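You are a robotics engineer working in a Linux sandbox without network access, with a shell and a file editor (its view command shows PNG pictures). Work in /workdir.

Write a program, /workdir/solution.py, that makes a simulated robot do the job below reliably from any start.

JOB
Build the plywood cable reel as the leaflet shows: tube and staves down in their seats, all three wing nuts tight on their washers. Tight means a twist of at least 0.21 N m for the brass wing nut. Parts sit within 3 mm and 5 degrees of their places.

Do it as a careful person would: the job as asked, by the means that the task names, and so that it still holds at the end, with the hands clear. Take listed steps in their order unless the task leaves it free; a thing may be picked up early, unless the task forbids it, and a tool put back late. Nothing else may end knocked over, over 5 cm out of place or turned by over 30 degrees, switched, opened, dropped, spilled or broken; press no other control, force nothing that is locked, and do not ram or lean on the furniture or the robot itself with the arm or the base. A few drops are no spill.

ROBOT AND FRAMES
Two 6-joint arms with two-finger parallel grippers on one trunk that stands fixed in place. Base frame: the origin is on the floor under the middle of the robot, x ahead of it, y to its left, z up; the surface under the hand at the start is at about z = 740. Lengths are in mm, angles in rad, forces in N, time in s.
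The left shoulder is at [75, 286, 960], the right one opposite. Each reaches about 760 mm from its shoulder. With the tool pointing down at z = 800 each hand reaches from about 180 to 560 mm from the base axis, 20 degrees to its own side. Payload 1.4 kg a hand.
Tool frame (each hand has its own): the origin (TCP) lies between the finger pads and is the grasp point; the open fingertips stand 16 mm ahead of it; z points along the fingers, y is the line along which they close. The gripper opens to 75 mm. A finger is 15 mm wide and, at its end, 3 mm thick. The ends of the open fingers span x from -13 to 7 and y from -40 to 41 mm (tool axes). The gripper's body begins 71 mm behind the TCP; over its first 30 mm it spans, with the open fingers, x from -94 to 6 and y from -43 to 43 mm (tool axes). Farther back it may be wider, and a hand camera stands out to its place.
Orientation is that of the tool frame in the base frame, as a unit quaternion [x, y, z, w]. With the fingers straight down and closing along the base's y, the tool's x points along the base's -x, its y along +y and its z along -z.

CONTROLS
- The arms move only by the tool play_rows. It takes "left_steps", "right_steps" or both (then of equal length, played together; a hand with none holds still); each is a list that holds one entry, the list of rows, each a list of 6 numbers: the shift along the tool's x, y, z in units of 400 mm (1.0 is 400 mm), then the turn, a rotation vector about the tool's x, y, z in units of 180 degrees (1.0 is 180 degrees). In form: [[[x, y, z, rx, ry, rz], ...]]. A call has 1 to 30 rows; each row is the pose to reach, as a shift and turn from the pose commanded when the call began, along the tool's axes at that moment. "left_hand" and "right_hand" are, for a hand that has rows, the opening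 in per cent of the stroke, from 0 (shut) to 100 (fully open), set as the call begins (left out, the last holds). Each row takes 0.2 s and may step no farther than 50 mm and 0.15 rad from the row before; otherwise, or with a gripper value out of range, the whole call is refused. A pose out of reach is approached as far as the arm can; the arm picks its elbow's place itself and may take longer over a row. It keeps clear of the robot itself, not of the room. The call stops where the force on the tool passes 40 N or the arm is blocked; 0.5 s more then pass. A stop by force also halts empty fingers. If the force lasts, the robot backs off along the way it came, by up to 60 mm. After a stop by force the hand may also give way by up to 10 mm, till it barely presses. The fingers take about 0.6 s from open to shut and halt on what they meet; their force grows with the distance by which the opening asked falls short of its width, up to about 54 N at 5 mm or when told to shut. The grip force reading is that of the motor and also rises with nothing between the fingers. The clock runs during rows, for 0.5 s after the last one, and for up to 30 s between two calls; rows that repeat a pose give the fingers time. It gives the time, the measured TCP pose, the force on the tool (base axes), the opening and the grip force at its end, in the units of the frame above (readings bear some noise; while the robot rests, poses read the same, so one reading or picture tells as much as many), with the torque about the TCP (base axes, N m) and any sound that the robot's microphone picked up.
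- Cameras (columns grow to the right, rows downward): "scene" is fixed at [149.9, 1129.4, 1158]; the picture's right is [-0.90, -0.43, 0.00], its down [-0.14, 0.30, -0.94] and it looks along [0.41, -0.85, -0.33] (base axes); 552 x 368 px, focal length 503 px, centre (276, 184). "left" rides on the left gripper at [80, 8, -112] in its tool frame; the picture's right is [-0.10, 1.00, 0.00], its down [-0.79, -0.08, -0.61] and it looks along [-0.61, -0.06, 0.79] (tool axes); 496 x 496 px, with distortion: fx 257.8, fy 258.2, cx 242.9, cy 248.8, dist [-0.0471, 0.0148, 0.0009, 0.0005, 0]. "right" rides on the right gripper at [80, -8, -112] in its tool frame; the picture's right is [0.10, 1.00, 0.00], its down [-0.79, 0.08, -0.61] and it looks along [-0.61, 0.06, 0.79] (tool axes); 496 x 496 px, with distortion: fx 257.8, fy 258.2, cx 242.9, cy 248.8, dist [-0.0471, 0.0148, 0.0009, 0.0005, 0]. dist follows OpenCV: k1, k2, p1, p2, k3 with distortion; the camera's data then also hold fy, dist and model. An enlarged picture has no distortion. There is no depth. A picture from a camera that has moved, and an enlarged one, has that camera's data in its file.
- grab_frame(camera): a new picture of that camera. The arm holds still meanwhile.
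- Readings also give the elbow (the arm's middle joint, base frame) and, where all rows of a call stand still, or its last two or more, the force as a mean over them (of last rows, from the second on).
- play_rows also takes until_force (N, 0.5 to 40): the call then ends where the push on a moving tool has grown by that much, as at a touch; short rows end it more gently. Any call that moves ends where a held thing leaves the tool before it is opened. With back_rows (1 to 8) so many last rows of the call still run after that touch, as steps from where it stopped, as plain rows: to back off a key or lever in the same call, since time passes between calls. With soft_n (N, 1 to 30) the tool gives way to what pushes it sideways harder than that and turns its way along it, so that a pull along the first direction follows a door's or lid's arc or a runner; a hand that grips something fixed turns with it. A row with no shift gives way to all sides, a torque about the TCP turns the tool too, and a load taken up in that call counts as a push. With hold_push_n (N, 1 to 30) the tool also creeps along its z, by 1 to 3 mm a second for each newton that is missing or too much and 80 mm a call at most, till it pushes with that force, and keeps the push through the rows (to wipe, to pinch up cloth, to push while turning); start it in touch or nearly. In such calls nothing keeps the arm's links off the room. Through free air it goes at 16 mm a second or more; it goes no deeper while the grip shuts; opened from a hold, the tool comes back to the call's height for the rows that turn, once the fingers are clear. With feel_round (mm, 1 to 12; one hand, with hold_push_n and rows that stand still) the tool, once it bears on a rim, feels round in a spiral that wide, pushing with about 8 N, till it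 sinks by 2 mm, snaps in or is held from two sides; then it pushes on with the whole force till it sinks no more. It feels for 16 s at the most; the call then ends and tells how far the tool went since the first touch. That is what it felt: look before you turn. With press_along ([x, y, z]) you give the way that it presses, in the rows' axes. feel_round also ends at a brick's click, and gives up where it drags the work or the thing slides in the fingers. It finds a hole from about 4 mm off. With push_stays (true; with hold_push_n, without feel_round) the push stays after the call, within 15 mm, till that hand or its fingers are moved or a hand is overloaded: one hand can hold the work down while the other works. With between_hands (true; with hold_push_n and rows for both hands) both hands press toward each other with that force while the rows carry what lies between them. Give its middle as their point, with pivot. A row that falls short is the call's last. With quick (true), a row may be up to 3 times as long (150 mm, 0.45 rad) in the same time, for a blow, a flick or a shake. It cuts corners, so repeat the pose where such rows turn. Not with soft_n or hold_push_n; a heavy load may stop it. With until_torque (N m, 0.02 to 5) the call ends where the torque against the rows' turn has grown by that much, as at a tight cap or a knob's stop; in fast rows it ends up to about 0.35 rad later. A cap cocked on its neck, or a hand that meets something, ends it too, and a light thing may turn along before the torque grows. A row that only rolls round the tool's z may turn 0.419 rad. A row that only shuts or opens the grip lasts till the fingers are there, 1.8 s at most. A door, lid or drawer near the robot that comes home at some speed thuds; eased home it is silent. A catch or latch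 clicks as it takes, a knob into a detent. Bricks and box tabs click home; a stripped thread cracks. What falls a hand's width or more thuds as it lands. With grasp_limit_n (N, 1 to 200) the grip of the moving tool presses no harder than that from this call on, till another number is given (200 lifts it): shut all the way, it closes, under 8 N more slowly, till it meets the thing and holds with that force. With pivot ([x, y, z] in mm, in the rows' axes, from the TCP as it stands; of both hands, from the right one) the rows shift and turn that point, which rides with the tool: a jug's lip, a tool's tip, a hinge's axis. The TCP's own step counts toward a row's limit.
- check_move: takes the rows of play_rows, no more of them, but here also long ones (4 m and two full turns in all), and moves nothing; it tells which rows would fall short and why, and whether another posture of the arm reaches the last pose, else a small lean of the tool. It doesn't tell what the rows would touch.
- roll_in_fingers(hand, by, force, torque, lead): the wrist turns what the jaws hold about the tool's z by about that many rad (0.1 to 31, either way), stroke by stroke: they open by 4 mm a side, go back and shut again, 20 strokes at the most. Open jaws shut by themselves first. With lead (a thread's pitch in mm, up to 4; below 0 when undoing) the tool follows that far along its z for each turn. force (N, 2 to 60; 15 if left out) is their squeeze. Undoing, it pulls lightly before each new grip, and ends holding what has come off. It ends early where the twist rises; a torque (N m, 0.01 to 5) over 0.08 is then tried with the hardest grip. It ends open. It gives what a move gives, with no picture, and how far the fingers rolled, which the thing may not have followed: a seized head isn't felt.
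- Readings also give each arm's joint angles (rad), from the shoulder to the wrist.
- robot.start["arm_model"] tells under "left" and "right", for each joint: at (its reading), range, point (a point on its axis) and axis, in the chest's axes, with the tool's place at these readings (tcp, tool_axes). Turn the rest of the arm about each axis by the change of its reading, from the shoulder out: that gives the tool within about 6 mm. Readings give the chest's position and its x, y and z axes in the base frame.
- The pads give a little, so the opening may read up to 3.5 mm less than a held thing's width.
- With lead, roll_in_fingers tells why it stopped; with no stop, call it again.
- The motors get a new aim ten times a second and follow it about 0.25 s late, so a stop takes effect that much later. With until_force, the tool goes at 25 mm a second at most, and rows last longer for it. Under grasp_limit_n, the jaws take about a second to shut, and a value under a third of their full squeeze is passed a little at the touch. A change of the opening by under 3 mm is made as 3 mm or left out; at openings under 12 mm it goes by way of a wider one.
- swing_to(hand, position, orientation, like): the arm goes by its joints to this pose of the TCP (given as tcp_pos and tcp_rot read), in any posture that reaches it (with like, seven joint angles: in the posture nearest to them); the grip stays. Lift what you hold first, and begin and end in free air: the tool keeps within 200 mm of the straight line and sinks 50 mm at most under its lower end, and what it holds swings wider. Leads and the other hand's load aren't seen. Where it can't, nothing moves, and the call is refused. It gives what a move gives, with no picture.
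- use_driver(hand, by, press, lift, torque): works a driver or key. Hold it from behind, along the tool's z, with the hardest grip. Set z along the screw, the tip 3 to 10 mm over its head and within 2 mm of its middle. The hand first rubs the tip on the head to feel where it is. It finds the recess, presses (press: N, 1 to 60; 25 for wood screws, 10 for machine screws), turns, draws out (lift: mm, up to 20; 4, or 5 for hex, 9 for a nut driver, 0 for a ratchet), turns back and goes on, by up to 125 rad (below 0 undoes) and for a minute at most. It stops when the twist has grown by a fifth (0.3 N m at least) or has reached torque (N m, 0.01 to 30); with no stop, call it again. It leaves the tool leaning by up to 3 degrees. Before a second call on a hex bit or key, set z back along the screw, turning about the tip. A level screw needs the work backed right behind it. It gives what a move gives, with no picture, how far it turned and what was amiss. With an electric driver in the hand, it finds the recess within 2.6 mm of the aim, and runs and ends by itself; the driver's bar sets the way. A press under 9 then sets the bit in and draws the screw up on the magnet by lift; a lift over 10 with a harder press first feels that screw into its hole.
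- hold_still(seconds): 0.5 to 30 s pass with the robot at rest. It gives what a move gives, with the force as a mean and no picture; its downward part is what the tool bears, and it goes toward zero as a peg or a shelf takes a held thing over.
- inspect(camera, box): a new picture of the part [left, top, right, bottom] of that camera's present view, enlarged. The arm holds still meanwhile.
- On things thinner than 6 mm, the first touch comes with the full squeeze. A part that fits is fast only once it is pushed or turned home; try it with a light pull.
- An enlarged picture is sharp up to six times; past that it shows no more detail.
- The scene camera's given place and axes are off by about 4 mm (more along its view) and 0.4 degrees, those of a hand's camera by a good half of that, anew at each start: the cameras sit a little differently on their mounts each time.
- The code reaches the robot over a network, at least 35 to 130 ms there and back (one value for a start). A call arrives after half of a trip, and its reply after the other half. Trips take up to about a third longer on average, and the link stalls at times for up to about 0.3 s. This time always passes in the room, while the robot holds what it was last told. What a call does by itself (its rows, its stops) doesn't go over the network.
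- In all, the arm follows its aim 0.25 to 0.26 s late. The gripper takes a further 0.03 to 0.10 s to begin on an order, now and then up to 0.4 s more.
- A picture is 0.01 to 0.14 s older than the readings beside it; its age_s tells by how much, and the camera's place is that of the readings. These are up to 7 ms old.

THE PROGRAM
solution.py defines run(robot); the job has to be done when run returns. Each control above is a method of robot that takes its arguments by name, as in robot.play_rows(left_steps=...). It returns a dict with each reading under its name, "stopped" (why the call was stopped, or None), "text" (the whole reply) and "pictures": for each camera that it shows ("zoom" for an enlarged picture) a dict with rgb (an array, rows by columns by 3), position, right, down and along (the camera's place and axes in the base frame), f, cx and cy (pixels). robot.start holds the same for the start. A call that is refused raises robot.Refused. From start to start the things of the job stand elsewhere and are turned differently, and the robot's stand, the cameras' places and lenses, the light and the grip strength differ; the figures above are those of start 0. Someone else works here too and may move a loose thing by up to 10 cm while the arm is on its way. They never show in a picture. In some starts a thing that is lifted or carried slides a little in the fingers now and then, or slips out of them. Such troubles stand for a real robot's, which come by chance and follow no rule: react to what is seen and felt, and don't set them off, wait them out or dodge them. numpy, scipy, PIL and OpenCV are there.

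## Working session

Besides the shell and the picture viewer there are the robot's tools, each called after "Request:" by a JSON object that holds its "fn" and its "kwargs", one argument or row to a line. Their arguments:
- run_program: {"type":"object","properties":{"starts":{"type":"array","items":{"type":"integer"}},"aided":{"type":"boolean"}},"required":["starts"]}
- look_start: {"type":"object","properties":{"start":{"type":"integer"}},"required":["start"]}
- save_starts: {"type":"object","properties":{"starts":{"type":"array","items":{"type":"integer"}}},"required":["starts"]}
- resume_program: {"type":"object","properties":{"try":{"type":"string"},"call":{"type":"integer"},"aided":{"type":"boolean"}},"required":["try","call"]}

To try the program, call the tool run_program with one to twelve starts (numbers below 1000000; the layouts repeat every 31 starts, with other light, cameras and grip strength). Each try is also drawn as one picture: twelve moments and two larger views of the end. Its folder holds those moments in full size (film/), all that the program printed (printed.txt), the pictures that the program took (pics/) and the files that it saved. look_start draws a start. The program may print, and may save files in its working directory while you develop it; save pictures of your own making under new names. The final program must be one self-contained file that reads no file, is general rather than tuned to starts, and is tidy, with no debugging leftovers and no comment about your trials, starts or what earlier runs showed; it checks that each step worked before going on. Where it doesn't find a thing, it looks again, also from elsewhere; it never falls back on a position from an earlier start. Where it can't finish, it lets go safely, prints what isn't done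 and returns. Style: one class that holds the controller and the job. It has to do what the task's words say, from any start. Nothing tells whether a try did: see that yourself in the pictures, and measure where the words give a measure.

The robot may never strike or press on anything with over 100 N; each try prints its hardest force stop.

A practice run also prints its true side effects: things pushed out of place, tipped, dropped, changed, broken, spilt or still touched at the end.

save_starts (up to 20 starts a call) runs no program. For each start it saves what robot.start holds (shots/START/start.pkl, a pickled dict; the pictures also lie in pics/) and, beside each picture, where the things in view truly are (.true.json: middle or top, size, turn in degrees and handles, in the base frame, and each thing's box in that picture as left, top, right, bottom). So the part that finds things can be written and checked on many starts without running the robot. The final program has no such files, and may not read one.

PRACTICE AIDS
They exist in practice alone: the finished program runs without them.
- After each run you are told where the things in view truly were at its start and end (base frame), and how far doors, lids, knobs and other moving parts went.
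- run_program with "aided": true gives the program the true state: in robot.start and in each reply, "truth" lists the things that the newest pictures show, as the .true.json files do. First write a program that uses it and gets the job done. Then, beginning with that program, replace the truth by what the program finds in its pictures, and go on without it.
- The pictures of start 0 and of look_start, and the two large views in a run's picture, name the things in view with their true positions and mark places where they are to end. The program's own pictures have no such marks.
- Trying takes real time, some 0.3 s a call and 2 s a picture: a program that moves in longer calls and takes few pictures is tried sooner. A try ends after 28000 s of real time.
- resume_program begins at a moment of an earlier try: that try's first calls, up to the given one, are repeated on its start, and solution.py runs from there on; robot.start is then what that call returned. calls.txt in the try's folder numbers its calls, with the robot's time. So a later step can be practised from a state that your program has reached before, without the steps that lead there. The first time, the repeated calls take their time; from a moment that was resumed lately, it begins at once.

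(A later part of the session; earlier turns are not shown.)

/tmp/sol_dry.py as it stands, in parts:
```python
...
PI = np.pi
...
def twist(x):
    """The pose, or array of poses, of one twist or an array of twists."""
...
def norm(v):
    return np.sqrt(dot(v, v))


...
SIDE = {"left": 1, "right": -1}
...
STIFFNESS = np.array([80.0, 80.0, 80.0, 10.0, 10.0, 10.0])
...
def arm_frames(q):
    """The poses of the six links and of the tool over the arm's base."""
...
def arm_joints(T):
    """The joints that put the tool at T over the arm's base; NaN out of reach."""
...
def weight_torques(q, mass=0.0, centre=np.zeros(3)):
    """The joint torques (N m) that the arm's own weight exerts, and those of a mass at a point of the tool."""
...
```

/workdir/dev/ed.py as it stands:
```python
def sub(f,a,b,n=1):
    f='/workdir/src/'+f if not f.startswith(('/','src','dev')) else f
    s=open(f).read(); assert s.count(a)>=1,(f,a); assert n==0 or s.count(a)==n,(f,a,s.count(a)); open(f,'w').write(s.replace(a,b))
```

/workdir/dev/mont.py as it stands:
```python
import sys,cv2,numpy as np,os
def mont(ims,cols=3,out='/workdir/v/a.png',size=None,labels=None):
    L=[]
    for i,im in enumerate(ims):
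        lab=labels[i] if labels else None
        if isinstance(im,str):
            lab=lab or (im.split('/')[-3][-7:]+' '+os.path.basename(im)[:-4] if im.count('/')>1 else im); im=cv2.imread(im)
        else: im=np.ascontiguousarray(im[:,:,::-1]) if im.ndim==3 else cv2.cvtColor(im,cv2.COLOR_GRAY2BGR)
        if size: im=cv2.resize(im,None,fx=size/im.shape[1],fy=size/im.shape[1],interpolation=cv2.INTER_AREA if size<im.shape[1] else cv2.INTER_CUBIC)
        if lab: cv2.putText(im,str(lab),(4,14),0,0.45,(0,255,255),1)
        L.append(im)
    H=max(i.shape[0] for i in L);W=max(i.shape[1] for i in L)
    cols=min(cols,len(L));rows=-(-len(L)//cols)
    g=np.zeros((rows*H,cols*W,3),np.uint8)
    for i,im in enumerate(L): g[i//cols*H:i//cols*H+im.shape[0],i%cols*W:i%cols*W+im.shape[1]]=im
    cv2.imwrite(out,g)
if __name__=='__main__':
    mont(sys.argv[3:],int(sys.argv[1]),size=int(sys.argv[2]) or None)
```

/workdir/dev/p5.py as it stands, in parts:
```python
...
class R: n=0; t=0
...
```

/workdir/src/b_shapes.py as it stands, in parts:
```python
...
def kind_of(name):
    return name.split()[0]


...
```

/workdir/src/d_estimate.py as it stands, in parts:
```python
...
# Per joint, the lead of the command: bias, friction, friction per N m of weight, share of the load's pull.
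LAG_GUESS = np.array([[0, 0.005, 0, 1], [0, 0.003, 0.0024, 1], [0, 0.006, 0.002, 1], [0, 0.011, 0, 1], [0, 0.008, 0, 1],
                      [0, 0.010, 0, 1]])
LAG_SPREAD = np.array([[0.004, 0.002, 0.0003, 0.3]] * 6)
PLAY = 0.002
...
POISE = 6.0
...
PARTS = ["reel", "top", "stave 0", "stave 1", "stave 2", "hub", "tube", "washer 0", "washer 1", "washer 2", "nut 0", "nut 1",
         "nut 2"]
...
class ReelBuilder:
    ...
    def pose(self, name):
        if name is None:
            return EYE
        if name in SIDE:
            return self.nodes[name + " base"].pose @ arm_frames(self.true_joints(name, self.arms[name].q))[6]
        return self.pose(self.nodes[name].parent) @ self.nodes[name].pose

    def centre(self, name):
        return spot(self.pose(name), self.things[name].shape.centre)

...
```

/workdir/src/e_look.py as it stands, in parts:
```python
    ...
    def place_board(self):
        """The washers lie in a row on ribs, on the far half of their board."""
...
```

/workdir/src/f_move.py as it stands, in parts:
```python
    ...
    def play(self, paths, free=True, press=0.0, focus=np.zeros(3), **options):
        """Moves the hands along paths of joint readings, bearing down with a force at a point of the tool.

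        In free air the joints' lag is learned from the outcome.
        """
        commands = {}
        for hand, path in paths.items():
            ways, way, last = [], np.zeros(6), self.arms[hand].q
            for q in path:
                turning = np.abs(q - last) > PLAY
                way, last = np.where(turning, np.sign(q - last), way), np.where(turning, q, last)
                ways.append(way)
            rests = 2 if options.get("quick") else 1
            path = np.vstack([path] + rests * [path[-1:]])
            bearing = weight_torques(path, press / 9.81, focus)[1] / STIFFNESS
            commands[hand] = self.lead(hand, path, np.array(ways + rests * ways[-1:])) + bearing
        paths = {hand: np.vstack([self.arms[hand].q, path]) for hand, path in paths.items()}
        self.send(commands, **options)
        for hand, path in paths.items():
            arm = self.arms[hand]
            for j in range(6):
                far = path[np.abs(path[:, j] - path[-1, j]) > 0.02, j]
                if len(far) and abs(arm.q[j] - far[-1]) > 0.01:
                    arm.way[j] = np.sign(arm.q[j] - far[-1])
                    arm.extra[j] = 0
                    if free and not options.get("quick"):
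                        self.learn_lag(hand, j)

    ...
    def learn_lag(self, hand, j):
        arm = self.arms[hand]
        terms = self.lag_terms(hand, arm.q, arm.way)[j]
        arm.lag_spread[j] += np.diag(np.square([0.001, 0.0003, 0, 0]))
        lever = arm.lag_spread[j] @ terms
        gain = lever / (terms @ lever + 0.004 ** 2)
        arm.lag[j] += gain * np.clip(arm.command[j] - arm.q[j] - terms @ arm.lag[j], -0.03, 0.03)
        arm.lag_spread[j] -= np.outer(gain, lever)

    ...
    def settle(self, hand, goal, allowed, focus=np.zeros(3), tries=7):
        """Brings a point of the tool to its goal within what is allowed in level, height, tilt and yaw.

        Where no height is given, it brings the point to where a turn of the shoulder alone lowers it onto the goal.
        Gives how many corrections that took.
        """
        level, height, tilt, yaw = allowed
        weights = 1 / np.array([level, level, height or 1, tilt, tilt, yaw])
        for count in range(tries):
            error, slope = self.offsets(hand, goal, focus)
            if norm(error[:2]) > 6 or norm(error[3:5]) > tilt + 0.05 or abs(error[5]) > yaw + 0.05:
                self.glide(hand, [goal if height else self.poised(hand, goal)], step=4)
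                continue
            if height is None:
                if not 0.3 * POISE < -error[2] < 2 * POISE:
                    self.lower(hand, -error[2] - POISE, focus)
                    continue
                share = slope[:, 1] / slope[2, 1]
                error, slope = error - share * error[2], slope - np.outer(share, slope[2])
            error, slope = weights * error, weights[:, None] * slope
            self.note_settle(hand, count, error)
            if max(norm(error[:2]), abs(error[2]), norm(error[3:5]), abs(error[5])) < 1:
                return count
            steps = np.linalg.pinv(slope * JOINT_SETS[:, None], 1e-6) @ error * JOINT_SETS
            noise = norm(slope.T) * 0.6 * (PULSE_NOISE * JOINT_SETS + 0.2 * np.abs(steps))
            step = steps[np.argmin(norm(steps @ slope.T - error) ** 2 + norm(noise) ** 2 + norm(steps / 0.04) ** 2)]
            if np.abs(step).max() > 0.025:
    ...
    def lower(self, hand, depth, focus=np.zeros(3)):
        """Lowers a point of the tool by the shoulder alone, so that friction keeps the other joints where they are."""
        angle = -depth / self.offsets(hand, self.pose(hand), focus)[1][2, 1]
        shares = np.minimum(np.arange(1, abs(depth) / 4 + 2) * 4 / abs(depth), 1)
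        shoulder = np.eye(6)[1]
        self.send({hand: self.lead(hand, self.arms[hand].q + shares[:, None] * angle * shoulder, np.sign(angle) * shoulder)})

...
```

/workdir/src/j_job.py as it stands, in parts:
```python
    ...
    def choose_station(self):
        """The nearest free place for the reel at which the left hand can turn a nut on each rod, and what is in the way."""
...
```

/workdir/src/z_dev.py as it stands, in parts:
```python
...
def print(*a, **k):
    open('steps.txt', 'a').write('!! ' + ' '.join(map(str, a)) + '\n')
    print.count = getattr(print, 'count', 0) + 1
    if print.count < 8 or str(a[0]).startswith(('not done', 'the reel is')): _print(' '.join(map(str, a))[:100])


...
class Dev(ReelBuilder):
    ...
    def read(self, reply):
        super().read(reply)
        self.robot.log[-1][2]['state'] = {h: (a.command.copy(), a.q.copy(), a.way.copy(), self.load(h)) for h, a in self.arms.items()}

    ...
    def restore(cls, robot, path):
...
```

```bash
cd /workdir && for s in 7 20; do echo == $s; cut -c1-170 runs/030_start$s/steps.txt | grep -v plan; done; cat dev/t_all.py dev/t_half.py build.sh; cat dev/p5.py
```

```text
== 7
[21 17s] survey tube:0.69
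[36 56s] END nut 2 
[45 75s] stationed [438. 246. 747.]
[71 108s] tube lowered 5.21
[72 109s] tube pressed 0.38
[76 113s] tube seated True [0.07 0.41 0.45 0.01 0.17 0.03] 0.5
[76 113s] END tube done
[114 172s] stave 1 lowered 4.98
[115 172s] stave 1 pressed -1.13
[119 176s] stave 1 seated True [ 0.    0.34 -0.77  0.11 -0.01 -0.26] -0.64
[119 176s] END stave 1 done
[140 202s] stave 0 lowered 5.9
[141 202s] stave 0 pressed -0.42
[145 206s] stave 0 seated True [-0.3  -0.25 -0.63 -0.06 -0.05  0.17] -0.53
[145 206s] END stave 0 done
[181 264s] stave 2 lowered 5.05
[182 265s] stave 2 pressed 0.19
[186 268s] stave 2 seated True [-0.44 -0.14 -0.7  -0.02  0.18  0.22] -0.78
[186 268s] END stave 2 done
[207 298s] top lowered 7.79
[208 300s] top pressed 6.29
[212 304s] top seated True [ 0.3  -0.08  0.01 -0.06  0.04 -0.09] 0.18
[212 304s] END top done
[238 335s] hub lowered 7.98
[239 337s] hub pressed -0.92
[243 340s] hub seated True [-0.23 -0.32 -0.57 -0.1  -0.06  0.21] -0.44
[243 340s] END hub done
[266 368s] washer 1 lowered 4.72
[267 370s] washer 1 pressed 7.79
[271 373s] washer 1 seated True [-0.3   0.17 -0.24  0.05 -0.02 -0.  ] -0.23
[271 373s] END washer 1 done
[292 400s] washer 0 lowered 5.64
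[293 401s] washer 0 pressed 7.31
[297 404s] washer 0 seated True [ 0.11 -0.28 -0.21 -0.08  0.02  0.  ] -0.19
[297 404s] END washer 0 done
[314 429s] washer 2 lowered 5.16
[315 430s] washer 2 pressed 7.71
[319 434s] washer 2 seated True [-0.19 -0.02 -0.08  0.   -0.15  0.  ] -0.05
[319 434s] END washer 2 done
[319 434s] RECOVER
[320 437s] RECOVER
!! not done: nut 0, nut 1, nut 2
== 20
[21 18s] survey 
[32 53s] stationed [428. 203. 747.]
[55 80s] tube lowered 6.04
[56 81s] tube pressed -0.43
[60 85s] tube seated True [ 0.38  0.55 -0.15  0.07 -0.49 -0.  ] -0.02
[60 85s] END tube done
[82 112s] stave 1 lowered 7.24
[83 114s] stave 1 pressed -2.1
[87 117s] stave 1 seated True [-0.57  0.57 -0.83  0.14  0.12  0.13] -0.77
[87 117s] END stave 1 done
[105 142s] stave 0 lowered 4.52
[106 143s] stave 0 pressed -3.19
[110 147s] stave 0 seated True [-0.44  0.57 -0.53 -0.08  0.05 -0.01] -0.48
[110 147s] END stave 0 done
[163 228s] stave 2 lowered 6.37
[164 229s] stave 2 pressed -1.24
[168 232s] stave 2 seated True [-0.13 -0.07 -0.29 -0.15  0.28  0.  ] -0.32
[168 232s] END stave 2 done
[186 260s] top lowered 9.05
[187 262s] top pressed 3.59
[191 266s] top seated True [-0.18 -0.11 -0.38  0.08 -0.01  0.24] -0.18
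[191 266s] END top done
[213 294s] hub lowered 11.72
[214 296s] hub pressed -1.42
[218 300s] hub seated True [ 0.24 -0.02 -0.75 -0.11  0.05  0.23] -0.62
[218 300s] END hub done
[237 325s] washer 2 lowered 5.52
[238 326s] washer 2 pressed 7.47
[242 330s] washer 2 seated True [ 0.    0.45 -0.34  0.03  0.02 -0.  ] -0.33
[242 330s] END washer 2 done
[262 356s] washer 0 lowered 5.81
[263 357s] washer 0 pressed 7.52
[267 361s] washer 0 seated True [-0.01  0.16 -0.24  0.04  0.   -0.  ] -0.23
[267 361s] END washer 0 done
[286 385s] washer 1 lowered 5.83
[287 386s] washer 1 pressed 6.99
[291 390s] washer 1 seated True [-0.29  0.02 -0.36  0.08  0.02  0.  ] -0.34
[291 390s] END washer 1 done
[291 390s] RECOVER
[292 393s] RECOVER
!! not done: nut 0, nut 1, nut 2
def run(robot):
    b = Dev(Recorder(robot))
    try:
        b.build()
    except Exception:
        traceback.print_exc(limit=-4)
    finally:
        b.dump()
class Half(Dev):
    def do_step(self, kind):
        if kind != 'nut':
            super().do_step(kind)


def run(robot):
    b = Half(Recorder(robot))
    try:
        b.build()
    except Exception:
        traceback.print_exc(limit=-2)
    finally:
        b.dump()
#!/bin/bash
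# build.sh [test file]  -> dev solution.py ; build.sh final -> clean solution.py
cd /workdir
if [ "$1" = final ]; then cat src/[a-y]_*.py > solution.py; else cat src/[a-y]_*.py src/z_dev.py $1 > solution.py; fi
python3 -c "import ast;ast.parse(open('solution.py').read())" && wc -l solution.py
# kinematic dry run of the planner on a survey snapshot
exec(open('/workdir/dev/replay.py').read())
class R: n=0; t=0
print=_print
def park(b,h): b.arms[h].q=arm_joints(pointing(polar(250,0.6*SIDE[h],40),0.6*SIDE[h],0.2))
def go(b,h,tool,opening):
    park(b,OTHER[h]); q=b.solve(h,tool); rows=b.route(h,q,opening); b.arms[h].q=q; return len(rows)
def bring(b,name,seat=True):
    out=[]; t0=time.time(); th=b.things[name]
    for it in range(6):
        m=b.plan(name,b.seats(name) if seat else None); 
        if it==0: c=b.chain[0][2]
        h=m.hand; g=m.grasp
        a=b.approach(name,b.pose(name),g.pose); n1=go(b,h,a[0],g.opening)
        b.anchor(name,h,invert(g.pose),np.ones(6)); b.arms[h].held=name; th.grasp=g
        tool=b.entry(name,m.place)[0]@g.pose if m.last and seat else b.approach(name,m.place,g.pose)[0]
        n2=go(b,h,tool,g.width or 20); b.arms[h].held=None
        lean=np.degrees(np.arccos(-a[0][2,2])); lean2=np.degrees(np.arccos(-tool[2,2]))
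        out.append('%s%s(%.0f>%.0f,%d,%d)'%(h[0].upper(),'~' if g.width is None else '',lean,lean2,n1,n2))
        b.anchor(name,None,m.result,np.ones(6)); b.arms[h].q=b.solve(h,b.approach(name,b.entry(name,m.place)[-1] if m.last and seat else m.place,g.pose)[0])
        if m.last:
            if seat: b.reparent(name,'reel'); th.seat=b.nodes[name].pose
            break
    return '%s %.0f %s %.0fs'%(name,c,' '.join(out),time.time()-t0)
for s in map(int,sys.argv[1:]):
    b=Dev.restore(R(),glob.glob(f'/workdir/snaps/{s}/*.pkl')[0]); o=[]; b.say=lambda *a:0; s<12 and b.place_board()
    place,blk=b.choose_station(); b.kept=(b.centre('reel')[:2],place)
    for name in blk:
        try: o.append(bring(b,name,False))
        except Trouble as e: o.append('!!! %s'%e)
    b.nodes['reel'].pose[:2,3]=place; b.kept=None
    for name in b.others(None):
        if kind_of(name)=='nut' and b.shaded(name):
            try: o.append('SHADE '+bring(b,name,False))
            except Trouble as e: o.append('!!! shade %s'%e)
    for name in ['tube','stave 0','stave 1','stave 2','top','hub','washer 0','washer 1','washer 2','nut 0','nut 1','nut 2']:
        try: o.append(bring(b,name))
        except Trouble as e:
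            o.append('!!! %s %s'%(name,e)); 
            for a in b.arms.values(): a.held=None
            b.anchor(name,None,b.seats(name)[0],np.ones(6)); b.reparent(name,'reel'); b.things[name].seat=b.nodes[name].pose
    print(s,' | '.join(o),flush=True)
```

```bash
cd /workdir && cat dev/lg.py; cat > dev/se.py <<'E'
import pickle,sys,numpy as np
np.set_printoptions(precision=1,suppress=True,linewidth=200)
L=pickle.load(open('/workdir/runs/%s/log.pkl'%sys.argv[1],'rb')); a,b=int(sys.argv[2]),int(sys.argv[3]); h=sys.argv[4] if len(sys.argv)>4 else 'left'
err={n:(c,e) for n,c,e in L['errors']}
prev=None
for i,(name,k,r) in enumerate(L['log']):
    n=i+1+L['n0']
    if 'state' in r:
        c,q,way,load=r['state'][h]
        if a<=n<=b: print(n,name[:4],len(k.get(h+'_steps',[[]])[0]),'dq',(q-prev)*1000,'c-q',(c-q)*1000,('err',err[n]) if n in err else '')
        prev=q
    elif a<=n<=b: print(n,name[:4],k.get('camera'),('err',err[n]) if n in err else '')
print(prev)
E
python3 dev/se.py 030_start13 368 417
```

```text
# lg.py run first last [hand] : one line per call
import pickle,sys,numpy as np
np.set_printoptions(precision=1,suppress=True,linewidth=200)
d=pickle.load(open('/workdir/runs/%s/log.pkl'%sys.argv[1],'rb')); a,b=int(sys.argv[2]),int(sys.argv[3]); h=sys.argv[4] if len(sys.argv)>4 else 'left'
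n0=d.get('n0',0)
for i,(n,k,r) in enumerate(d['log'],n0+1):
    if a<=i<=b:
        if 'left_tcp_pos' in r:
            print(i,n[:4],len(k.get(h+'_steps',[[]])[0]),k.get(h+'_hand','') and round(k[h+'_hand']*.75),np.array(r[h+'_tcp_pos']),'F',np.array(r[h+'_ft_force']),'o',r[h+'_opening'],r[h+'_grip_force'],r['stopped'] or '')
        else:
            print(i,n[:4],' '.join('%s q%.2f s%.0f n%d'%(f['name'],f['quality'],f['surprise'],len(f['good'])) for f in d['fits'] if f['n']==i))
368 insp left 
369 play 5 dq [  -1.8  -11.8  114.6 -127.5    0.1    0.1] c-q [  0.1 -17.    9.  -18.   -0.1   2.1] 
370 insp left 
371 insp scene 
372 play 3 dq [-1.7 -0.6  0.2 -4.5  0.1  0.1] c-q [  2.9 -20.6  -7.6   2.3   0.5   1.6] 
373 play 3 dq [-0.7 -0.2 -0.1  0.  -0.3 -0. ] c-q [  0.6 -23.4  -3.7  -1.3   2.5   0.4] 
374 play 3 dq [-0.5 -0.6  0.5 -0.4  0.1 -0.1] c-q [  0.5 -22.8  -4.2  -0.9   2.1   0.4] 
375 play 3 dq [-0.  -0.2 -0.1  0.1  0.   0. ] c-q [ -0.1 -22.9  -3.7  -1.3   2.2   0.3] 
376 play 3 dq [-0.2 -0.2 -0.1 -0.  -0.1 -0. ] c-q [  0.1 -22.7  -3.7  -1.3   2.3   0.4] 
377 insp left 
378 insp scene 
379 play 3 dq [ 0.2 -0.1 -0.1 -0.1  0.1 -0. ] c-q [  0.6 -17.7  -8.7  -0.1   1.2   0.5] 
380 play 3 dq [-0.2 -0.3 -0.1  0.1 -0.   0. ] c-q [  0.1 -22.5  -3.6  -1.3   2.3   0.3] 
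381 play 3 dq [-0.2 -0.4 -0.   0.2 -0.1  0. ] c-q [  0.1 -22.   -3.7  -1.5   2.3   0.3] 
382 play 3 dq [ 0.1 -0.3 -0.2 -0.1  0.  -0. ] c-q [ -0.1 -21.8  -3.5  -1.2   2.2   0.4] 
383 play 3 dq [-0.  -0.2 -0.1  0.1  0.   0. ] c-q [ -0.1 -21.4  -3.7  -1.3   2.2   0.3] 
384 insp left 
385 play 3 dq [0.2 0.2 0.1 0.  0.1 0. ] c-q [  0.5 -16.1  -8.8  -0.4   1.3   0.6] 
386 play 3 dq [-0.1 -0.9  0.4 -0.2 -0.1 -0. ] c-q [  0.1 -20.4  -4.2  -1.    2.4   0.4] 
387 play 3 dq [-0.  -0.2 -0.1  0.1  0.   0. ] c-q [ -0.1 -20.6  -3.7  -1.3   2.2   0.3] 
388 play 3 dq [-0.3 -0.3  0.2  0.3 -0.1  0.1] c-q [  0.2 -20.3  -3.9  -1.6   2.3   0.3] 
389 play 3 dq [0. 0. 0. 0. 0. 0.] c-q [ -0.1 -20.4  -3.8  -1.3   2.3   0.4] 
390 play 4 dq [-0.4  8.   2.8 -3.8 -0.2 -0.2] c-q [ 0.4 41.6 -6.6  2.6  2.5  0.5] 
391 insp left 
392 insp scene 
393 play 3 dq [ 0.6 -3.6 -3.3  3.1  0.3  0. ] c-q [  0.4 -20.8  -4.5  -3.6   2.    1. ] 
394 insp left 
395 insp scene 
396 play 3 dq [-0.  -0.4 -0.1  0.1  0.   0. ] c-q [  0.7 -18.6  -8.8  -0.1   2.    0.9] 
397 play 3 dq [-0.2 -0.3 -0.1  0.1 -0.   0. ] c-q [  0.1 -23.2  -3.6  -1.3   2.3   0.3] 
398 play 3 dq [-0.2 -0.2 -0.1 -0.  -0.1 -0. ] c-q [  0.1 -22.9  -3.7  -1.3   2.3   0.4] 
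399 play 3 dq [0. 0. 0. 0. 0. 0.] c-q [ -0.1 -22.9  -3.8  -1.3   2.3   0.4] 
400 play 3 dq [ 0.2 -0.4 -0.1  0.2  0.1  0. ] c-q [ -0.2 -22.5  -3.7  -1.4   2.2   0.3] 
401 insp left 
402 insp scene 
403 play 3 dq [ 0.2 -0.1 -0.1 -0.1  0.1 -0. ] c-q [ -0.2 -17.6  -9.   -0.1   2.3   0.8] 
404 play 3 dq [-0.2 -0.3 -0.1  0.1 -0.   0. ] c-q [  0.1 -22.3  -3.6  -1.3   2.3   0.3] 
405 play 3 dq [ 0.  -0.2 -0.5  0.4 -0.1  0.1] c-q [ -0.1 -22.   -3.3  -1.7   2.3   0.3] 
406 play 3 dq [-0.1 -0.1 -0.2 -0.2 -0.  -0. ] c-q [  0.  -21.6  -3.5  -1.1   2.3   0.4] 
407 play 3 dq [ 0.1  0.4 -0.  -0.3  0.  -0. ] c-q [ -0.2 -21.9  -3.7  -1.    2.2   0.4] 
408 insp left 
409 play 3 dq [-0.4  0.   0.1  0.   1.8 -0. ] c-q [  0.2 -17.   -8.7  -0.3   0.8   0.7] 
410 play 3 dq [ 0.3 -0.2 -0.3 -0.2  0.1 -0. ] c-q [ -0.4 -21.1  -3.4  -1.1   2.1   0.4] 
411 play 3 dq [-0.2 -0.2  0.   0.2 -0.1  0. ] c-q [  0.1 -20.7  -3.8  -1.4   2.3   0.3] 
412 play 3 dq [-0.2  0.  -0.  -0.1 -0.1 -0. ] c-q [  0.1 -20.7  -3.7  -1.2   2.3   0.4] 
413 play 3 dq [-0.2 -0.2 -0.1 -0.  -0.1 -0. ] c-q [  0.1 -20.6  -3.7  -1.3   2.3   0.4] 
414 play 4 dq [ 0.3  7.2  3.5 -3.6  0.1 -0.1] c-q [-0.4 42.4 -7.3  2.4  2.1  0.5] 
415 insp left 
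416 insp scene 
417 play 3 dq [ 0.  -3.9 -3.9  3.6  0.1  0.1] c-q [  1.3 -20.4  -4.4  -4.1   1.    1. ] 
[ 0.6 -0.1  0.3  1.2 -0.  -0. ]
```

```bash
cd /workdir && cat dev/replay.py; cat > dev/sh.py <<'E'
exec(open('/workdir/dev/replay.py').read())
print=_print
L=pickle.load(open('/workdir/runs/%s/log.pkl'%sys.argv[1],'rb')); h='left'; J=int(sys.argv[2])
prev=None; out=[]
for i,(name,k,r) in enumerate(L['log']):
    if 'state' in r:
        c,q,way,load=r['state'][h]
        if prev is not None and abs(q-prev)[J]>0.01:
            own,car=weight_torques(q,*load)
            out.append('%d:%+.0f>%+.0f(%.1f)'%(i+1,(q-prev)[J]*1000,(c-q)[J]*1000,own[J]))
        prev=q
print(' '.join(out))
for f in sorted(glob.glob('/workdir/runs/%s/snap*'%sys.argv[1])):
    s=pickle.load(open(f,'rb')); print(f[-8:-4],s['arms'][h].lag[J]*[1000,1000,1000,1])
E
python3 dev/sh.py 030_start13 1
```

```text
import time,sys,glob,json,pickle,os
sys.path.insert(0,'/workdir/dev')
for f in sorted(glob.glob('/workdir/src/*.py')): 
    pass
_src=''.join(open(f).read() for f in sorted(glob.glob('/workdir/src/[a-z]_*.py')))
open('/tmp/all_%d.py'%os.getpid(),'w').write(_src)
exec(compile(_src,'/tmp/all_%d.py'%os.getpid(),'exec'))
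from mont import mont
class Replay:
    class Refused(Exception): pass
    def __init__(self,run):
        d=pickle.load(open(run+'/log.pkl','rb')); self.start=d['start']; self.log=d['log']; self.i=0
        self.pics=[f for f in sorted(glob.glob(run+'/pics/*.png')) if not os.path.basename(f).startswith('000')]; self.k=0
    def __getattr__(self,name):
        def call(**k):
            n,a,r=self.log[self.i]; self.i+=1
            assert n==name,(n,name,self.i)
            r=dict(r); r['pictures']={c:dict(p) for c,p in r.get('pictures',{}).items()}
            for p in r['pictures'].values():
                p['rgb']=cv2.imread(self.pics[self.k])[:,:,::-1].copy(); self.k+=1
            return r
        return call
NAMES={'bottom flange with tie rods':'reel','arbor tube':'tube','drum stave':'stave','top flange':'top','hub plate':'hub','wide washer':'washer','brass wing nut':'nut','hardware board':'board'}
def truth(start):
    out={}
    for f in glob.glob(f'/workdir/shots/{start%31}/pics/*.true.json'):
        for t in json.load(open(f))['things']: out[(t['name'],tuple(t['centre']))]=t
    return list(out.values())
def run_truth(b):
    out={}
    for r in [b.robot.start]+[e[2] for e in b.robot.log]:
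        for t in r.get('truth',[]): out[(t['name'],tuple(t['centre']))]=t
    return list(out.values())
def bbox_centre(b,name):
    sh=b.things[name].shape; return spot(b.pose(name),(sh.low+sh.high)/2+[0,0,11*(name=='reel')])
def compare(b,tr):
    out=[]; off=bbox_centre(b,'reel')-[x for x in tr if NAMES.get(x['name'])=='reel'][0]['centre']
    for name,t in b.things.items():
        c=bbox_centre(b,name)-off*(name!='reel'); cand=[x for x in tr if NAMES.get(x['name'])==t.kind]
        if not cand: out.append(f'{name}: ? {c.round()}'); continue
        x=min(cand,key=lambda x:norm(x['centre']-c)); P=b.pose(name)
        yaw=np.degrees(np.arctan2(P[1,0],P[0,0])); tilt=np.degrees(np.arccos(np.clip(P[2,2],-1,1)))
        e=c-x['centre']; dy={'reel':wrap(yaw-x['yaw']+90,120),'stave':wrap(yaw-x['yaw'],360),'nut':wrap(yaw-x['yaw']-90,360),'top':wrap(yaw-x['yaw']+90,120),'hub':wrap(yaw-x['yaw']+90,120)}.get(t.kind,0)
        if norm(e)>3.5 or abs(dy)>4 or abs(tilt-x['tilt'])>3: out.append(f"{name}:{e.round().astype(int).tolist()} dy{dy:.0f} t{tilt:.0f}/{x['tilt']}")
    return out
def overlay(b,v,k=1):
    im=cv2.resize(v.rgb,None,fx=k,fy=k,interpolation=cv2.INTER_CUBIC)
    for name,t in b.things.items():
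        Z=invert(v.pose)@b.pose(name); e=b.visible_edges(v,name,t.shape,Z)
        for u in project(v,carry(Z,e[:,0])): cv2.circle(im,tuple(int(x*4) for x in ((u+.5)*k-.5)),3,(0,255,0),-1,cv2.LINE_AA,2)
    return im
3:-28>-21(6.5) 6:+181>+21(8.3) 9:-122>-16(7.1) 12:+130>+15(8.4) 15:-139>-21(7.1) 18:-160>-14(5.6) 23:+29>+17(6.1) 25:+163>+15(6.9) 29:-127>-19(5.7) 31:-179>-19(4.9) 33:+752>+22(11.1) 35:+111>+24(11.6) 38:-120>-36(11.1) 40:-660>+15(6.0) 43:+66>+15(6.1) 52:+39>+23(6.3) 55:-162>-16(5.4) 58:+498>+21(9.3) 60:+100>+23(9.8) 63:-95>-36(9.4) 65:-265>-27(7.2) 68:-34>+10(6.8) 75:+42>+19(7.0) 76:-10>+5(6.9) 78:-108>-22(6.3) 81:-202>-12(4.4) 99:+868>+25(11.3) 101:+91>+24(11.8) 104:-79>-36(11.4) 106:-512>-28(7.6) 109:-47>+4(7.1) 119:+35>+20(7.3) 122:-104>-22(6.7) 125:-240>-12(4.5) 161:+563>+21(8.4) 163:+63>+20(8.6) 165:+45>+19(8.7) 167:-95>-43(8.5) 169:-23>+4(8.7) 193:+39>+7(8.9) 194:-24>+18(8.7) 199:+516>+20(12.3) 201:+130>+22(12.7) 203:+10>+39(12.7) 206:-122>-54(12.3) 208:-625>-34(8.1) 229:+11>+36(8.1) 301:+43>+7(8.3) 302:-21>-4(8.2) 304:-28>-24(8.0) 307:+136>+16(8.6) 309:+119>+17(9.1) 312:+17>+36(9.1) 315:-128>-23(8.6) 317:-295>+15(6.9) 328:+29>+35(7.0) 331:-27>-19(6.9) 334:+404>+23(9.6) 336:+106>+19(9.9) 341:-99>-30(9.6) 343:-270>+21(8.3) 346:+12>-5(8.4) 352:+27>+42(8.5) 355:-41>-17(8.2) 358:+408>+21(10.6) 360:+89>+22(10.9) 364:-83>-31(10.6) 366:-251>-22(9.2) 369:-12>-17(9.1) 563:-43>-22(8.9) 587:+17>+32(8.9) 592:-19>-22(8.7) 595:-536>-14(4.5)
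0021 [-1.5   2.02  2.25  1.  ]
0032 [-1.14  2.2   2.26  1.  ]
0057 [-0.74  2.6   2.17  0.93]
0080 [ 1.36 -1.08  2.    1.13]
0124 [ 4.29 -1.24  1.97  0.99]
0158 [ 2.32 -0.62  1.96  0.9 ]
0198 [ 3.01 -0.35  1.96  0.91]
0306 [-3.23  0.47  2.    0.85]
0333 [ 4.72 -1.78  1.94  0.95]
0357 [11.36 -3.68  1.83  1.  ]
0594 [ 3.1  -2.67  1.91  0.97]
```

```bash
cd /workdir && cat > dev/lagfit.py <<'E'
exec(open('/workdir/dev/replay.py').read())
print=_print
np.set_printoptions(precision=1,suppress=True)
for run in sys.argv[1:]:
  L=pickle.load(open('/workdir/runs/%s/log.pkl'%run,'rb'))
  for h in ['left']:
    rows=[[] for _ in range(6)]; pc=None
    for i,(name,k,r) in enumerate(L['log']):
        if 'state' not in r: continue
        c,q,way,load=r['state'][h]
        if name=='play_rows' and h+'_steps' in k and pc is not None and not k.get('quick') and not r['stopped']:
            st=np.array(k[h+'_steps'][0])*[400,400,400,PI,PI,PI]
            path=np.vstack([pc,arm_joints(arm_frames(pc)[6]@twist(st))])
            own,car=weight_torques(q,*load)
            for j in range(6):
                d=np.diff(path[:,j]); d=d[np.abs(d)>1e-4]
                if len(d)<4: continue
                s=np.sign(d[-1]); n=np.argmax(np.r_[np.sign(d[::-1])!=s,True]); 
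                if abs(d[len(d)-n:].sum())>0.08: rows[j].append((c[j]-q[j],s,own[j],car[j],q[j]))
        pc=c
    for j in (1,2,3):
        a=np.array(rows[j]); y=a[:,0]*1000; s,own,car,q=a[:,1:].T
        X=np.c_[np.ones(len(s)),s,s*abs(own+car),-car/STIFFNESS[j]*1000,-own/STIFFNESS[j]*1000]
        o=[]
        for XX in (X[:,:4],X):
            w=np.ones(len(y))
            for it in range(6):
                p=np.linalg.lstsq(XX*w[:,None],y*w,rcond=None)[0]; e=y-XX@p; w=1/np.sqrt(1+(e/3)**2)
            o.append('%s mad %.1f'%(np.round(p,2).tolist(),np.median(abs(e))*1.48))
        print(run,j,len(y),' | '.join(o))
E
python3 dev/lagfit.py 030_start1 030_start7 030_start13 030_start20
```

```text
030_start1 1 49 [-4.12, 3.31, 2.17, 0.76] mad 3.9 | [1.51, 4.27, 2.18, 0.63, 0.05] mad 4.2
030_start1 2 53 [-4.86, 12.45, 0.72, 1.09] mad 6.3 | [-17.74, 9.26, 1.28, 0.98, -0.19] mad 3.9
030_start1 3 63 [-0.45, 10.04, 8.0, 0.52] mad 5.0 | [0.32, 9.74, 8.6, 0.5, 0.02] mad 4.6
030_start7 1 57 [-3.68, 2.5, 2.07, 1.04] mad 2.9 | [0.22, 4.86, 1.9, 1.0, 0.03] mad 2.7
030_start7 2 55 [-4.37, 20.44, -1.44, 0.41] mad 5.2 | [-14.39, 21.89, -1.68, 0.41, -0.16] mad 4.7
030_start7 3 61 [0.0, 7.31, 12.57, 1.11] mad 5.1 | [0.92, 7.11, 12.78, 1.06, 0.03] mad 4.9
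030_start13 1 45 [-2.82, 4.54, 1.96, 0.84] mad 3.4 | [4.26, 6.1, 1.88, 0.85, 0.06] mad 3.0
030_start13 2 46 [-4.29, 5.83, 1.59, 0.81] mad 3.8 | [-23.73, 6.53, 1.47, 0.76, -0.29] mad 3.9
030_start13 3 60 [0.15, 10.89, 4.22, 0.9] mad 3.6 | [1.28, 11.0, 3.82, 0.88, 0.02] mad 3.4
030_start20 1 46 [-4.15, -3.35, 2.68, 0.68] mad 2.9 | [-0.24, -2.68, 2.66, 0.64, 0.04] mad 3.3
030_start20 2 48 [-4.14, 18.15, -0.59, 1.0] mad 5.4 | [24.73, 17.08, -0.5, 0.48, 0.45] mad 5.3
030_start20 3 57 [-0.83, 10.55, 11.13, 0.83] mad 3.6 | [1.15, 10.26, 11.05, 0.86, 0.05] mad 3.7
```

```bash
cd /workdir && cat dev/ed.py && cat > /tmp/e1.py <<'E'
import sys; sys.path.insert(0,'/workdir/dev')
from ed import sub
sub('f_move.py','''        commands = {}
        for hand, path in paths.items():
            ways, way, last = [], np.zeros(6), self.arms[hand].q
''','''        commands, last_ways = {}, {}
        for hand, path in paths.items():
            ways, way, last = [], np.zeros(6), self.arms[hand].q
''')
sub('f_move.py','''            rests = 2 if options.get("quick") else 1
''','''            last_ways[hand], rests = way, 2 if options.get("quick") else 1
''')
sub('f_move.py','''                    if free and not options.get("quick"):
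''','''                    if free and not options.get("quick") and arm.way[j] == last_ways[hand][j]:
''')
sub('f_move.py','''terms @ arm.lag[j], -0.03, 0.03)''','''terms @ arm.lag[j], -0.012, 0.012)''')
sub('f_move.py','''                if not 0.3 * POISE < -error[2] < 2 * POISE:
                    self.lower(hand, -error[2] - POISE, focus)
                    continue
''','''                if not 0.3 * POISE < -error[2] < 2 * POISE:
                    self.lower(hand, -error[2] - POISE - stalls * np.sign(error[2] + POISE), focus)
                    stalls += 2.5
                    continue
''')
sub('f_move.py','''        weights = 1 / np.array([level, level, height or 1, tilt, tilt, yaw])
''','''        weights, stalls = 1 / np.array([level, level, height or 1, tilt, tilt, yaw]), 1.0
''')
sub('d_estimate.py','''LAG_GUESS = np.array([[0, 0.005, 0, 1], [0, 0.003, 0.0024, 1], [0, 0.006, 0.002, 1], [0, 0.011, 0, 1], [0, 0.008, 0, 1],
                      [0, 0.010, 0, 1]])
LAG_SPREAD = np.array([[0.004, 0.002, 0.0003, 0.3]] * 6)''','''LAG_GUESS = np.array([[0, 0.005, 0, 1], [-0.004, 0.003, 0.0021, 0.9], [-0.004, 0.008, 0.0015, 0.9],
                      [0, 0.009, 0.008, 0.9], [0, 0.008, 0, 1], [0, 0.010, 0, 1]])
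LAG_SPREAD = np.array([[0.003, 0.002, 0.0003, 0.25]] * 6)''')
E
python3 /tmp/e1.py; python3 dev/se.py 030_start13 208 232 | cut -c1-190
```

```text
def sub(f,a,b,n=1):
    f='/workdir/src/'+f if not f.startswith(('/','src','dev')) else f
    s=open(f).read(); assert s.count(a)>=1,(f,a); assert n==0 or s.count(a)==n,(f,a,s.count(a)); open(f,'w').write(s.replace(a,b))
208 play 18 dq [ 555.5 -624.6  390.8  647.1 -729.2 1559. ] c-q [  8.8 -34.2   0.4   9.  -37.1  19.5] 
209 insp left 
210 insp left 
211 play 5 dq [   7.    -7.1  105.6 -128.5  -13.     8.9] c-q [  5.7 -32.5   3.9 -15.2 -23.6  13.1] 
212 insp left 
213 insp scene 
214 play 3 dq [ 2.3 -0.4 -1.  -0.6  0.   0.1] c-q [  1.8 -38.6  -5.9  -5.6  -3.    3.7] 
215 play 3 dq [-0.3 -0.1 -0.2 -0.1 -0.1 -2. ] c-q [  2.5 -38.3  -5.7  -6.6  -3.2   4.2] 
216 play 3 dq [ 0.5 -0.1  0.2  0.2  0.2  2. ] c-q [  1.6 -38.   -6.1  -7.   -3.6   0.2] 
217 play 3 dq [ 0.  -0.2 -0.1  0.1 -0.  -0. ] c-q [  2.1 -38.   -5.9  -6.8  -3.3   2.2] 
218 play 3 dq [ 0.1 -0.9  0.5 -0.2  0.2  0.1] c-q [  2.  -37.1  -6.4  -6.6  -3.6   2.2] 
219 insp left 
220 insp scene 
221 play 3 dq [ 2.7 -0.1  0.3  0.3 -0.5 -0.1] c-q [  1.3 -36.7  -7.9  -5.4  -2.2   3.8] 
222 play 3 dq [ 0.  -2.1 -0.3 -0.2 -0.   0. ] c-q [  2.1 -35.7  -5.7  -6.6  -3.4   2.2] ('err', (2, array([-1.8, -5.6,  0. , -0.4,  0.2, -0.1])))
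223 play 2 dq [-2.8  1.2  1.3  1.8  0.4 -6.9] c-q [  0.3  -8.5  -7.2  -7.2 -12.9   3.7] 
224 play 3 dq [ 1.2 -1.4 -0.8  0.7 -0.2 -0.1] c-q [  0.9 -36.   -5.1  -7.4  -3.2   2.3] ('err', (4, array([-0.4, -5.2,  0. , -0.4,  0. , -0.4])))
225 play 2 dq [-4.1  1.   1.7 -2.9 -0.9  0.2] c-q [  2.1  -8.3  -7.6  -4.5 -11.9   2.4] 
226 insp left 
227 play 3 dq [ 2.8 -1.3 -2.1  2.7  0.1 -0.1] c-q [  0.9 -34.9  -4.   -8.6  -4.2   3.3] ('err', (1, array([-0.6, -3.1,  0. , -0.2,  0.1, -0.2])))
228 play 2 dq [ -0.5   1.    2.6  -2.  -11.   -2. ] c-q [ 2.6 -8.2 -8.5 -4.4 -5.4  3.6] ('err', (2, array([ 0.3, -0.3,  0. ,  0.1, -0. , -0.2])))
229 play 5 dq [ 0.  11.2 -0.6 -0.1 -0.1  0. ] c-q [ 2.1 35.8 -5.1 -5.3 -3.5  2. ] 
230 insp left 
231 insp scene 
232 play 3 dq [-0.4 -4.  -4.3  4.1  2.  -0. ] c-q [  4.  -38.3  -1.9 -10.2  -4.4   4.5] 
[ 0.6 -0.1  0.3  1.2 -0.  -0. ]
```

```bash
cd /workdir && export OMP_NUM_THREADS=1 && (python3 dev/p5.py 2 3 5 10 > /tmp/d1.txt 2>&1 &) ; python3 dev/p5.py 22 11 12 21 > /tmp/d2.txt 2>&1; sleep 20; cat /tmp/d1.txt /tmp/d2.txt; cat dev/p7.py
```

```text
2 tube 4 L(43>43,11,15) 2s | stave 0 1 L(29>29,14,36) 1s | !!! stave 1 no free way for the right arm | stave 2 11 R(29>29,6,10) L(29>29,22,12) 1s | top 1 L(10>20,28,19) 0s | hub 4 L(43>43,12,12) 1s | washer 0 16 L(23>23,11,10) 3s | washer 1 16 L(35>34,11,20) 2s | washer 2 16 L(23>23,16,11) 1s | nut 0 46 L(1>0,33,5) R(7>94,18,20) L(15>15,13,11) 9s | nut 1 20 R(1>87,13,28) L(15>15,10,11) 4s | nut 2 28 R(8>94,16,23) L(15>15,13,11) 4s
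3 !!! shade no way to move the nut 1 | tube 4 L(43>43,12,16) 2s | stave 0 11 R(14>14,9,12) L(29>29,21,23) 2s | stave 1 0 L(29>29,19,15) 0s | stave 2 9 R(29>29,14,10) L(29>29,22,12) 1s | top 1 L(19>20,19,12) 0s | hub 4 L(43>43,11,13) 1s | washer 0 16 L(35>34,12,15) 2s | washer 1 16 L(35>34,18,20) 3s | washer 2 16 L(35>34,16,10) 2s | nut 0 48 L~(45>46,19,23) R(0>95,12,26) L(15>15,11,16) 7s | !!! nut 1 no way to move the nut 1 | nut 2 49 R~(39>46,23,5) R(0>95,26,26) L(15>15,11,14) 6s
5 !!! shade no way to move the nut 2 | tube 3 L(29>29,11,15) 2s | stave 0 2 L(29>29,12,21) 1s | stave 1 14 R(57>57,14,27) 1s | stave 2 6 L(43>43,21,13) 0s | top 1 L(20>20,24,12) 0s | hub 4 L(43>43,22,18) 2s | washer 0 16 L(35>34,19,13) 2s | washer 1 16 L(35>34,13,13) 2s | washer 2 16 L(35>34,14,12) 2s | nut 0 20 R(1>95,21,18) L(15>15,13,14) 3s | !!! nut 1 no way to move the nut 1 | !!! nut 2 no way to move the nut 2
10 !!! shade no way to move the nut 2 | tube 3 L(29>29,10,10) 1s | stave 0 3 L(43>43,13,19) 1s | stave 1 5 L(43>43,16,12) 0s | stave 2 11 R(29>29,13,19) L(29>29,21,23) 1s | top 1 L(20>20,11,12) 0s | hub 12 R(54>54,20,13) 1s | washer 0 16 L(35>34,19,17) 2s | washer 1 16 L(35>34,20,18) 2s | washer 2 16 L(35>34,15,16) 2s | nut 0 47 R~(45>46,19,13) R(0>95,20,18) L(15>15,12,14) 6s | nut 1 21 R(1>95,14,25) L(15>15,12,11) 3s | !!! nut 2 no way to move the nut 2
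22 !!! shade no way to move the nut 2 | tube 4 L(43>43,13,18) 2s | stave 0 3 L(43>43,15,13) 0s | !!! stave 1 no free way for the right arm | stave 2 12 R(43>43,9,10) L(29>29,17,19) 1s | top 1 L(13>20,31,20) 0s | hub 10 L(54>54,15,14) 1s | washer 0 16 L(23>23,11,13) 2s | washer 1 17 L(23>23,13,17) 2s | washer 2 17 L(34>34,17,18) 2s | nut 0 36 R(7>7,11,8) R(0>87,28,18) L(15>15,12,14) 6s | nut 1 23 R(6>94,15,19) L(15>15,12,13) 3s | !!! nut 2 no way to move the nut 2
11 tube 11 L(57>57,13,21) 2s | stave 0 13 R(14>14,11,15) L(43>43,22,18) 1s | stave 1 11 R(14>14,16,22) L(29>29,20,22) 1s | !!! stave 2 no way to move the stave 2 | top 3 L(43>46,16,14) 0s | hub 5 L(43>43,12,14) 1s | washer 0 16 L(35>34,11,12) 2s | washer 1 16 L(23>23,13,10) 2s | washer 2 16 L(23>23,10,12) 2s | nut 0 22 L(0>87,14,28) L(15>15,19,25) 3s | nut 1 21 R(2>95,19,16) L(15>15,11,16) 4s | nut 2 48 L~(44>46,19,8) R(0>95,14,23) L(15>15,11,16) 6s
12 hub 6 R(23>23,11,10) 1s | nut 0 20 L~(46>46,25,19) 1s | tube 4 L(43>43,11,20) 1s | stave 0 0 R(14>14,14,8) 0s | stave 1 0 R(29>29,20,19) 1s | stave 2 4 R(43>43,17,12) 0s | top 1 L(17>20,9,14) 0s | hub 4 R(23>23,12,17) 0s | washer 0 16 R(35>34,13,13) 3s | washer 1 16 R(35>34,13,11) 3s | washer 2 16 R(35>34,12,11) 2s | nut 0 49 L~(46>46,14,6) L(0>87,26,34) L(15>15,19,7) 6s | nut 1 40 R(6>7,16,22) R(0>87,28,18) L(15>15,15,7) 5s | !!! nut 2 no way to move the nut 2
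21 tube 11 L(57>57,13,13) L(0>0,11,17) 3s | stave 0 1 L(29>29,13,21) 1s | stave 1 0 L(29>29,18,15) 0s | stave 2 12 R(57>57,16,27) L(29>29,25,13) 1s | top 3 L(43>46,20,12) 0s | hub 5 L(48>49,13,14) 1s | washer 0 16 L(35>34,17,13) 2s | washer 1 16 L(35>34,12,12) 2s | washer 2 16 L(35>34,12,16) 2s | nut 0 24 L(1>87,12,27) L(15>15,19,6) 4s | nut 1 48 R~(45>46,23,11) R(0>95,15,26) L(15>15,10,17) 6s | nut 2 32 L~(47>46,15,22) L(15>15,17,9) 5s
# dry run up to a named part, then pickle-less interactive debugging:  exec after setting S (layout) and UPTO
src=open('/workdir/dev/p5.py').read(); exec(src[:src.index('for s in map')])
def upto(s,stop):
    b=Dev.restore(R(),glob.glob(f'/workdir/snaps/{s}/*.pkl')[0]); b.say=lambda *a:0; b.place_board()
    place,blk=b.choose_station(); b.kept=(b.centre('reel')[:2],place)
    for name in blk: bring(b,name,False)
    b.nodes['reel'].pose[:2,3]=place; b.kept=None
    for name in ['tube','stave 0','stave 1','stave 2','top','hub','washer 0','washer 1','washer 2','nut 0','nut 1','nut 2']:
        if name==stop: return b
        if name.startswith('nut') or FULL: bring(b,name); continue
        b.anchor(name,None,b.seats(name)[0],np.ones(6)); b.reparent(name,'reel'); b.things[name].seat=b.nodes[name].pose
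FULL=False
def labels(b,hand,ignore=(),held=None):
    return ['platform']+['heldplat']*(held is not None)+['table','rest','back']+[n for n in b.others(held) if not {n,b.nodes[n].parent}&{hand,*ignore}]
def why(b,hand,q,opening,ignore=(),held=None,both=False):
    g=b.gaps(hand,np.atleast_2d(q),opening,ignore,held,both).min(1); L=labels(b,hand,ignore,held); L+=['arm']*(len(g)-len(L))
    return ' '.join('%s:%.0f'%(L[i],g[i]) for i in np.argsort(g)[:3])
```

```bash
cd /workdir && cat > dev/p8.py <<'E'
exec(open('/workdir/dev/p7.py').read())
for s in [3,5,10,22,11,12,2]:
    b=Dev.restore(R(),glob.glob(f'/workdir/snaps/{s}/*.pkl')[0]); b.say=lambda *a:0; b.place_board()
    print(s,'station',b.choose_station(),'reel',b.centre('reel').round(),'board',b.centre('board').round(), 'top',b.centre('top').round())
    for n in PARTS:
        if kind_of(n) in('nut',) or s in (11,2,22) and kind_of(n)=='stave':
            P=b.pose(n); c=b.centre(n)
            print('   ',n,c.round(),'tilt %.0f'%np.degrees(np.arccos(P[2,2])),'axis heading %.0f'%np.degrees(np.arctan2(P[1,2],P[0,2])),'dist L %.0f R %.0f'%tuple(norm((c-b.pose(h+' base')[:3,3])[:2]) for h in SIDE), b.things[n].lost)
E
python3 dev/p8.py; python3 dev/mont.py 2 800 shots/3/pics/000_scene.png shots/5/pics/000_scene.png shots/10/pics/000_scene.png shots/22/pics/000_scene.png
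```

```text
3 station (array([432., 260.]), []) reel [489. 262. 747.] board [340.  19. 744.] top [393. 597. 768.]
    nut 0 [315. 382. 747.] tilt 112 axis heading -97 dist L 267 R 730 False
    nut 1 [686. 198. 746.] tilt 107 axis heading -112 dist L 636 R 803 False
    nut 2 [478.  25. 745.] tilt 107 axis heading -48 dist L 503 R 532 False
5 station (array([440., 212.]), []) reel [506. 195. 747.] board [396. -28. 744.] top [446. 536. 772.]
    nut 0 [ 321. -226.  748.] tilt 113 axis heading 86 dist L 584 R 276 False
    nut 1 [ 547. -126.  753.] tilt 162 axis heading 119 dist L 642 R 522 False
    nut 2 [ 295. -181.  744.] tilt 112 axis heading -23 dist L 532 R 268 False
10 station (array([440., 236.]), []) reel [527. 201. 747.] board [416. -26. 744.] top [399. 527. 771.]
    nut 0 [349.  86. 746.] tilt 112 axis heading 144 dist L 355 R 484 False
    nut 1 [359. -64. 755.] tilt 114 axis heading -47 dist L 467 R 383 False
    nut 2 [ 570. -184.  743.] tilt 112 axis heading -57 dist L 698 R 525 False
22 station (array([440., 252.]), []) reel [492. 184. 747.] board [440. -64. 744.] top [436. 581. 769.]
    stave 0 [ 468. -192.  803.] tilt 0 axis heading 109 dist L 634 R 419 False
    stave 1 [ 396. -330.  804.] tilt 0 axis heading 133 dist L 712 R 337 False
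    stave 2 [ 674. -244.  803.] tilt 0 axis heading 123 dist L 814 R 615 False
    nut 0 [ 350. -212.  746.] tilt 113 axis heading 155 dist L 586 R 300 False
    nut 1 [337. -61. 745.] tilt 114 axis heading 31 dist L 451 R 361 False
    nut 2 [313. 145. 744.] tilt 113 axis heading 37 dist L 289 R 506 False
11 station (array([440., 292.]), []) reel [500. 286. 747.] board [415.  27. 744.] top [520. 681. 766.]
    stave 0 [ 529. -236.  803.] tilt 0 axis heading 120 dist L 714 R 478 False
    stave 1 [ 392. -228.  803.] tilt 0 axis heading 101 dist L 626 R 344 False
    stave 2 [ 727. -209.  803.] tilt 0 axis heading 151 dist L 839 R 677 False
    nut 0 [362. -89. 747.] tilt 113 axis heading -128 dist L 493 R 371 False
    nut 1 [312.  23. 747.] tilt 112 axis heading 72 dist L 376 R 411 False
    nut 2 [579. 101. 746.] tilt 115 axis heading -17 dist L 555 R 658 False
12 station (array([352.,  52.]), ['hub', 'nut 0']) reel [553.  -5. 747.] board [ 368. -224.  744.] top [410. 343. 768.]
    nut 0 [332. -95. 746.] tilt 114 axis heading 21 dist L 477 R 348 False
    nut 1 [ 461. -270.  745.] tilt 112 axis heading -126 dist L 694 R 412 False
    nut 2 [450.  -0. 747.] tilt 0 axis heading 0 dist L 489 R 499 True
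2 station (array([424., 220.]), []) reel [511. 208. 747.] board [341. -17. 744.] top [429. 555. 770.]
    stave 0 [ 307. -185.  803.] tilt 0 axis heading 80 dist L 546 R 270 False
    stave 1 [ 410. -268.  803.] tilt 0 axis heading 128 dist L 669 R 349 False
    stave 2 [ 587. -258.  803.] tilt 0 axis heading 117 dist L 770 R 526 False
    nut 0 [498.  14. 746.] tilt 112 axis heading 39 dist L 525 R 537 False
    nut 1 [ 449. -157.  747.] tilt 113 axis heading -90 dist L 602 R 412 False
    nut 2 [ 529. -132.  747.] tilt 112 axis heading -6 dist L 639 R 496 False
```

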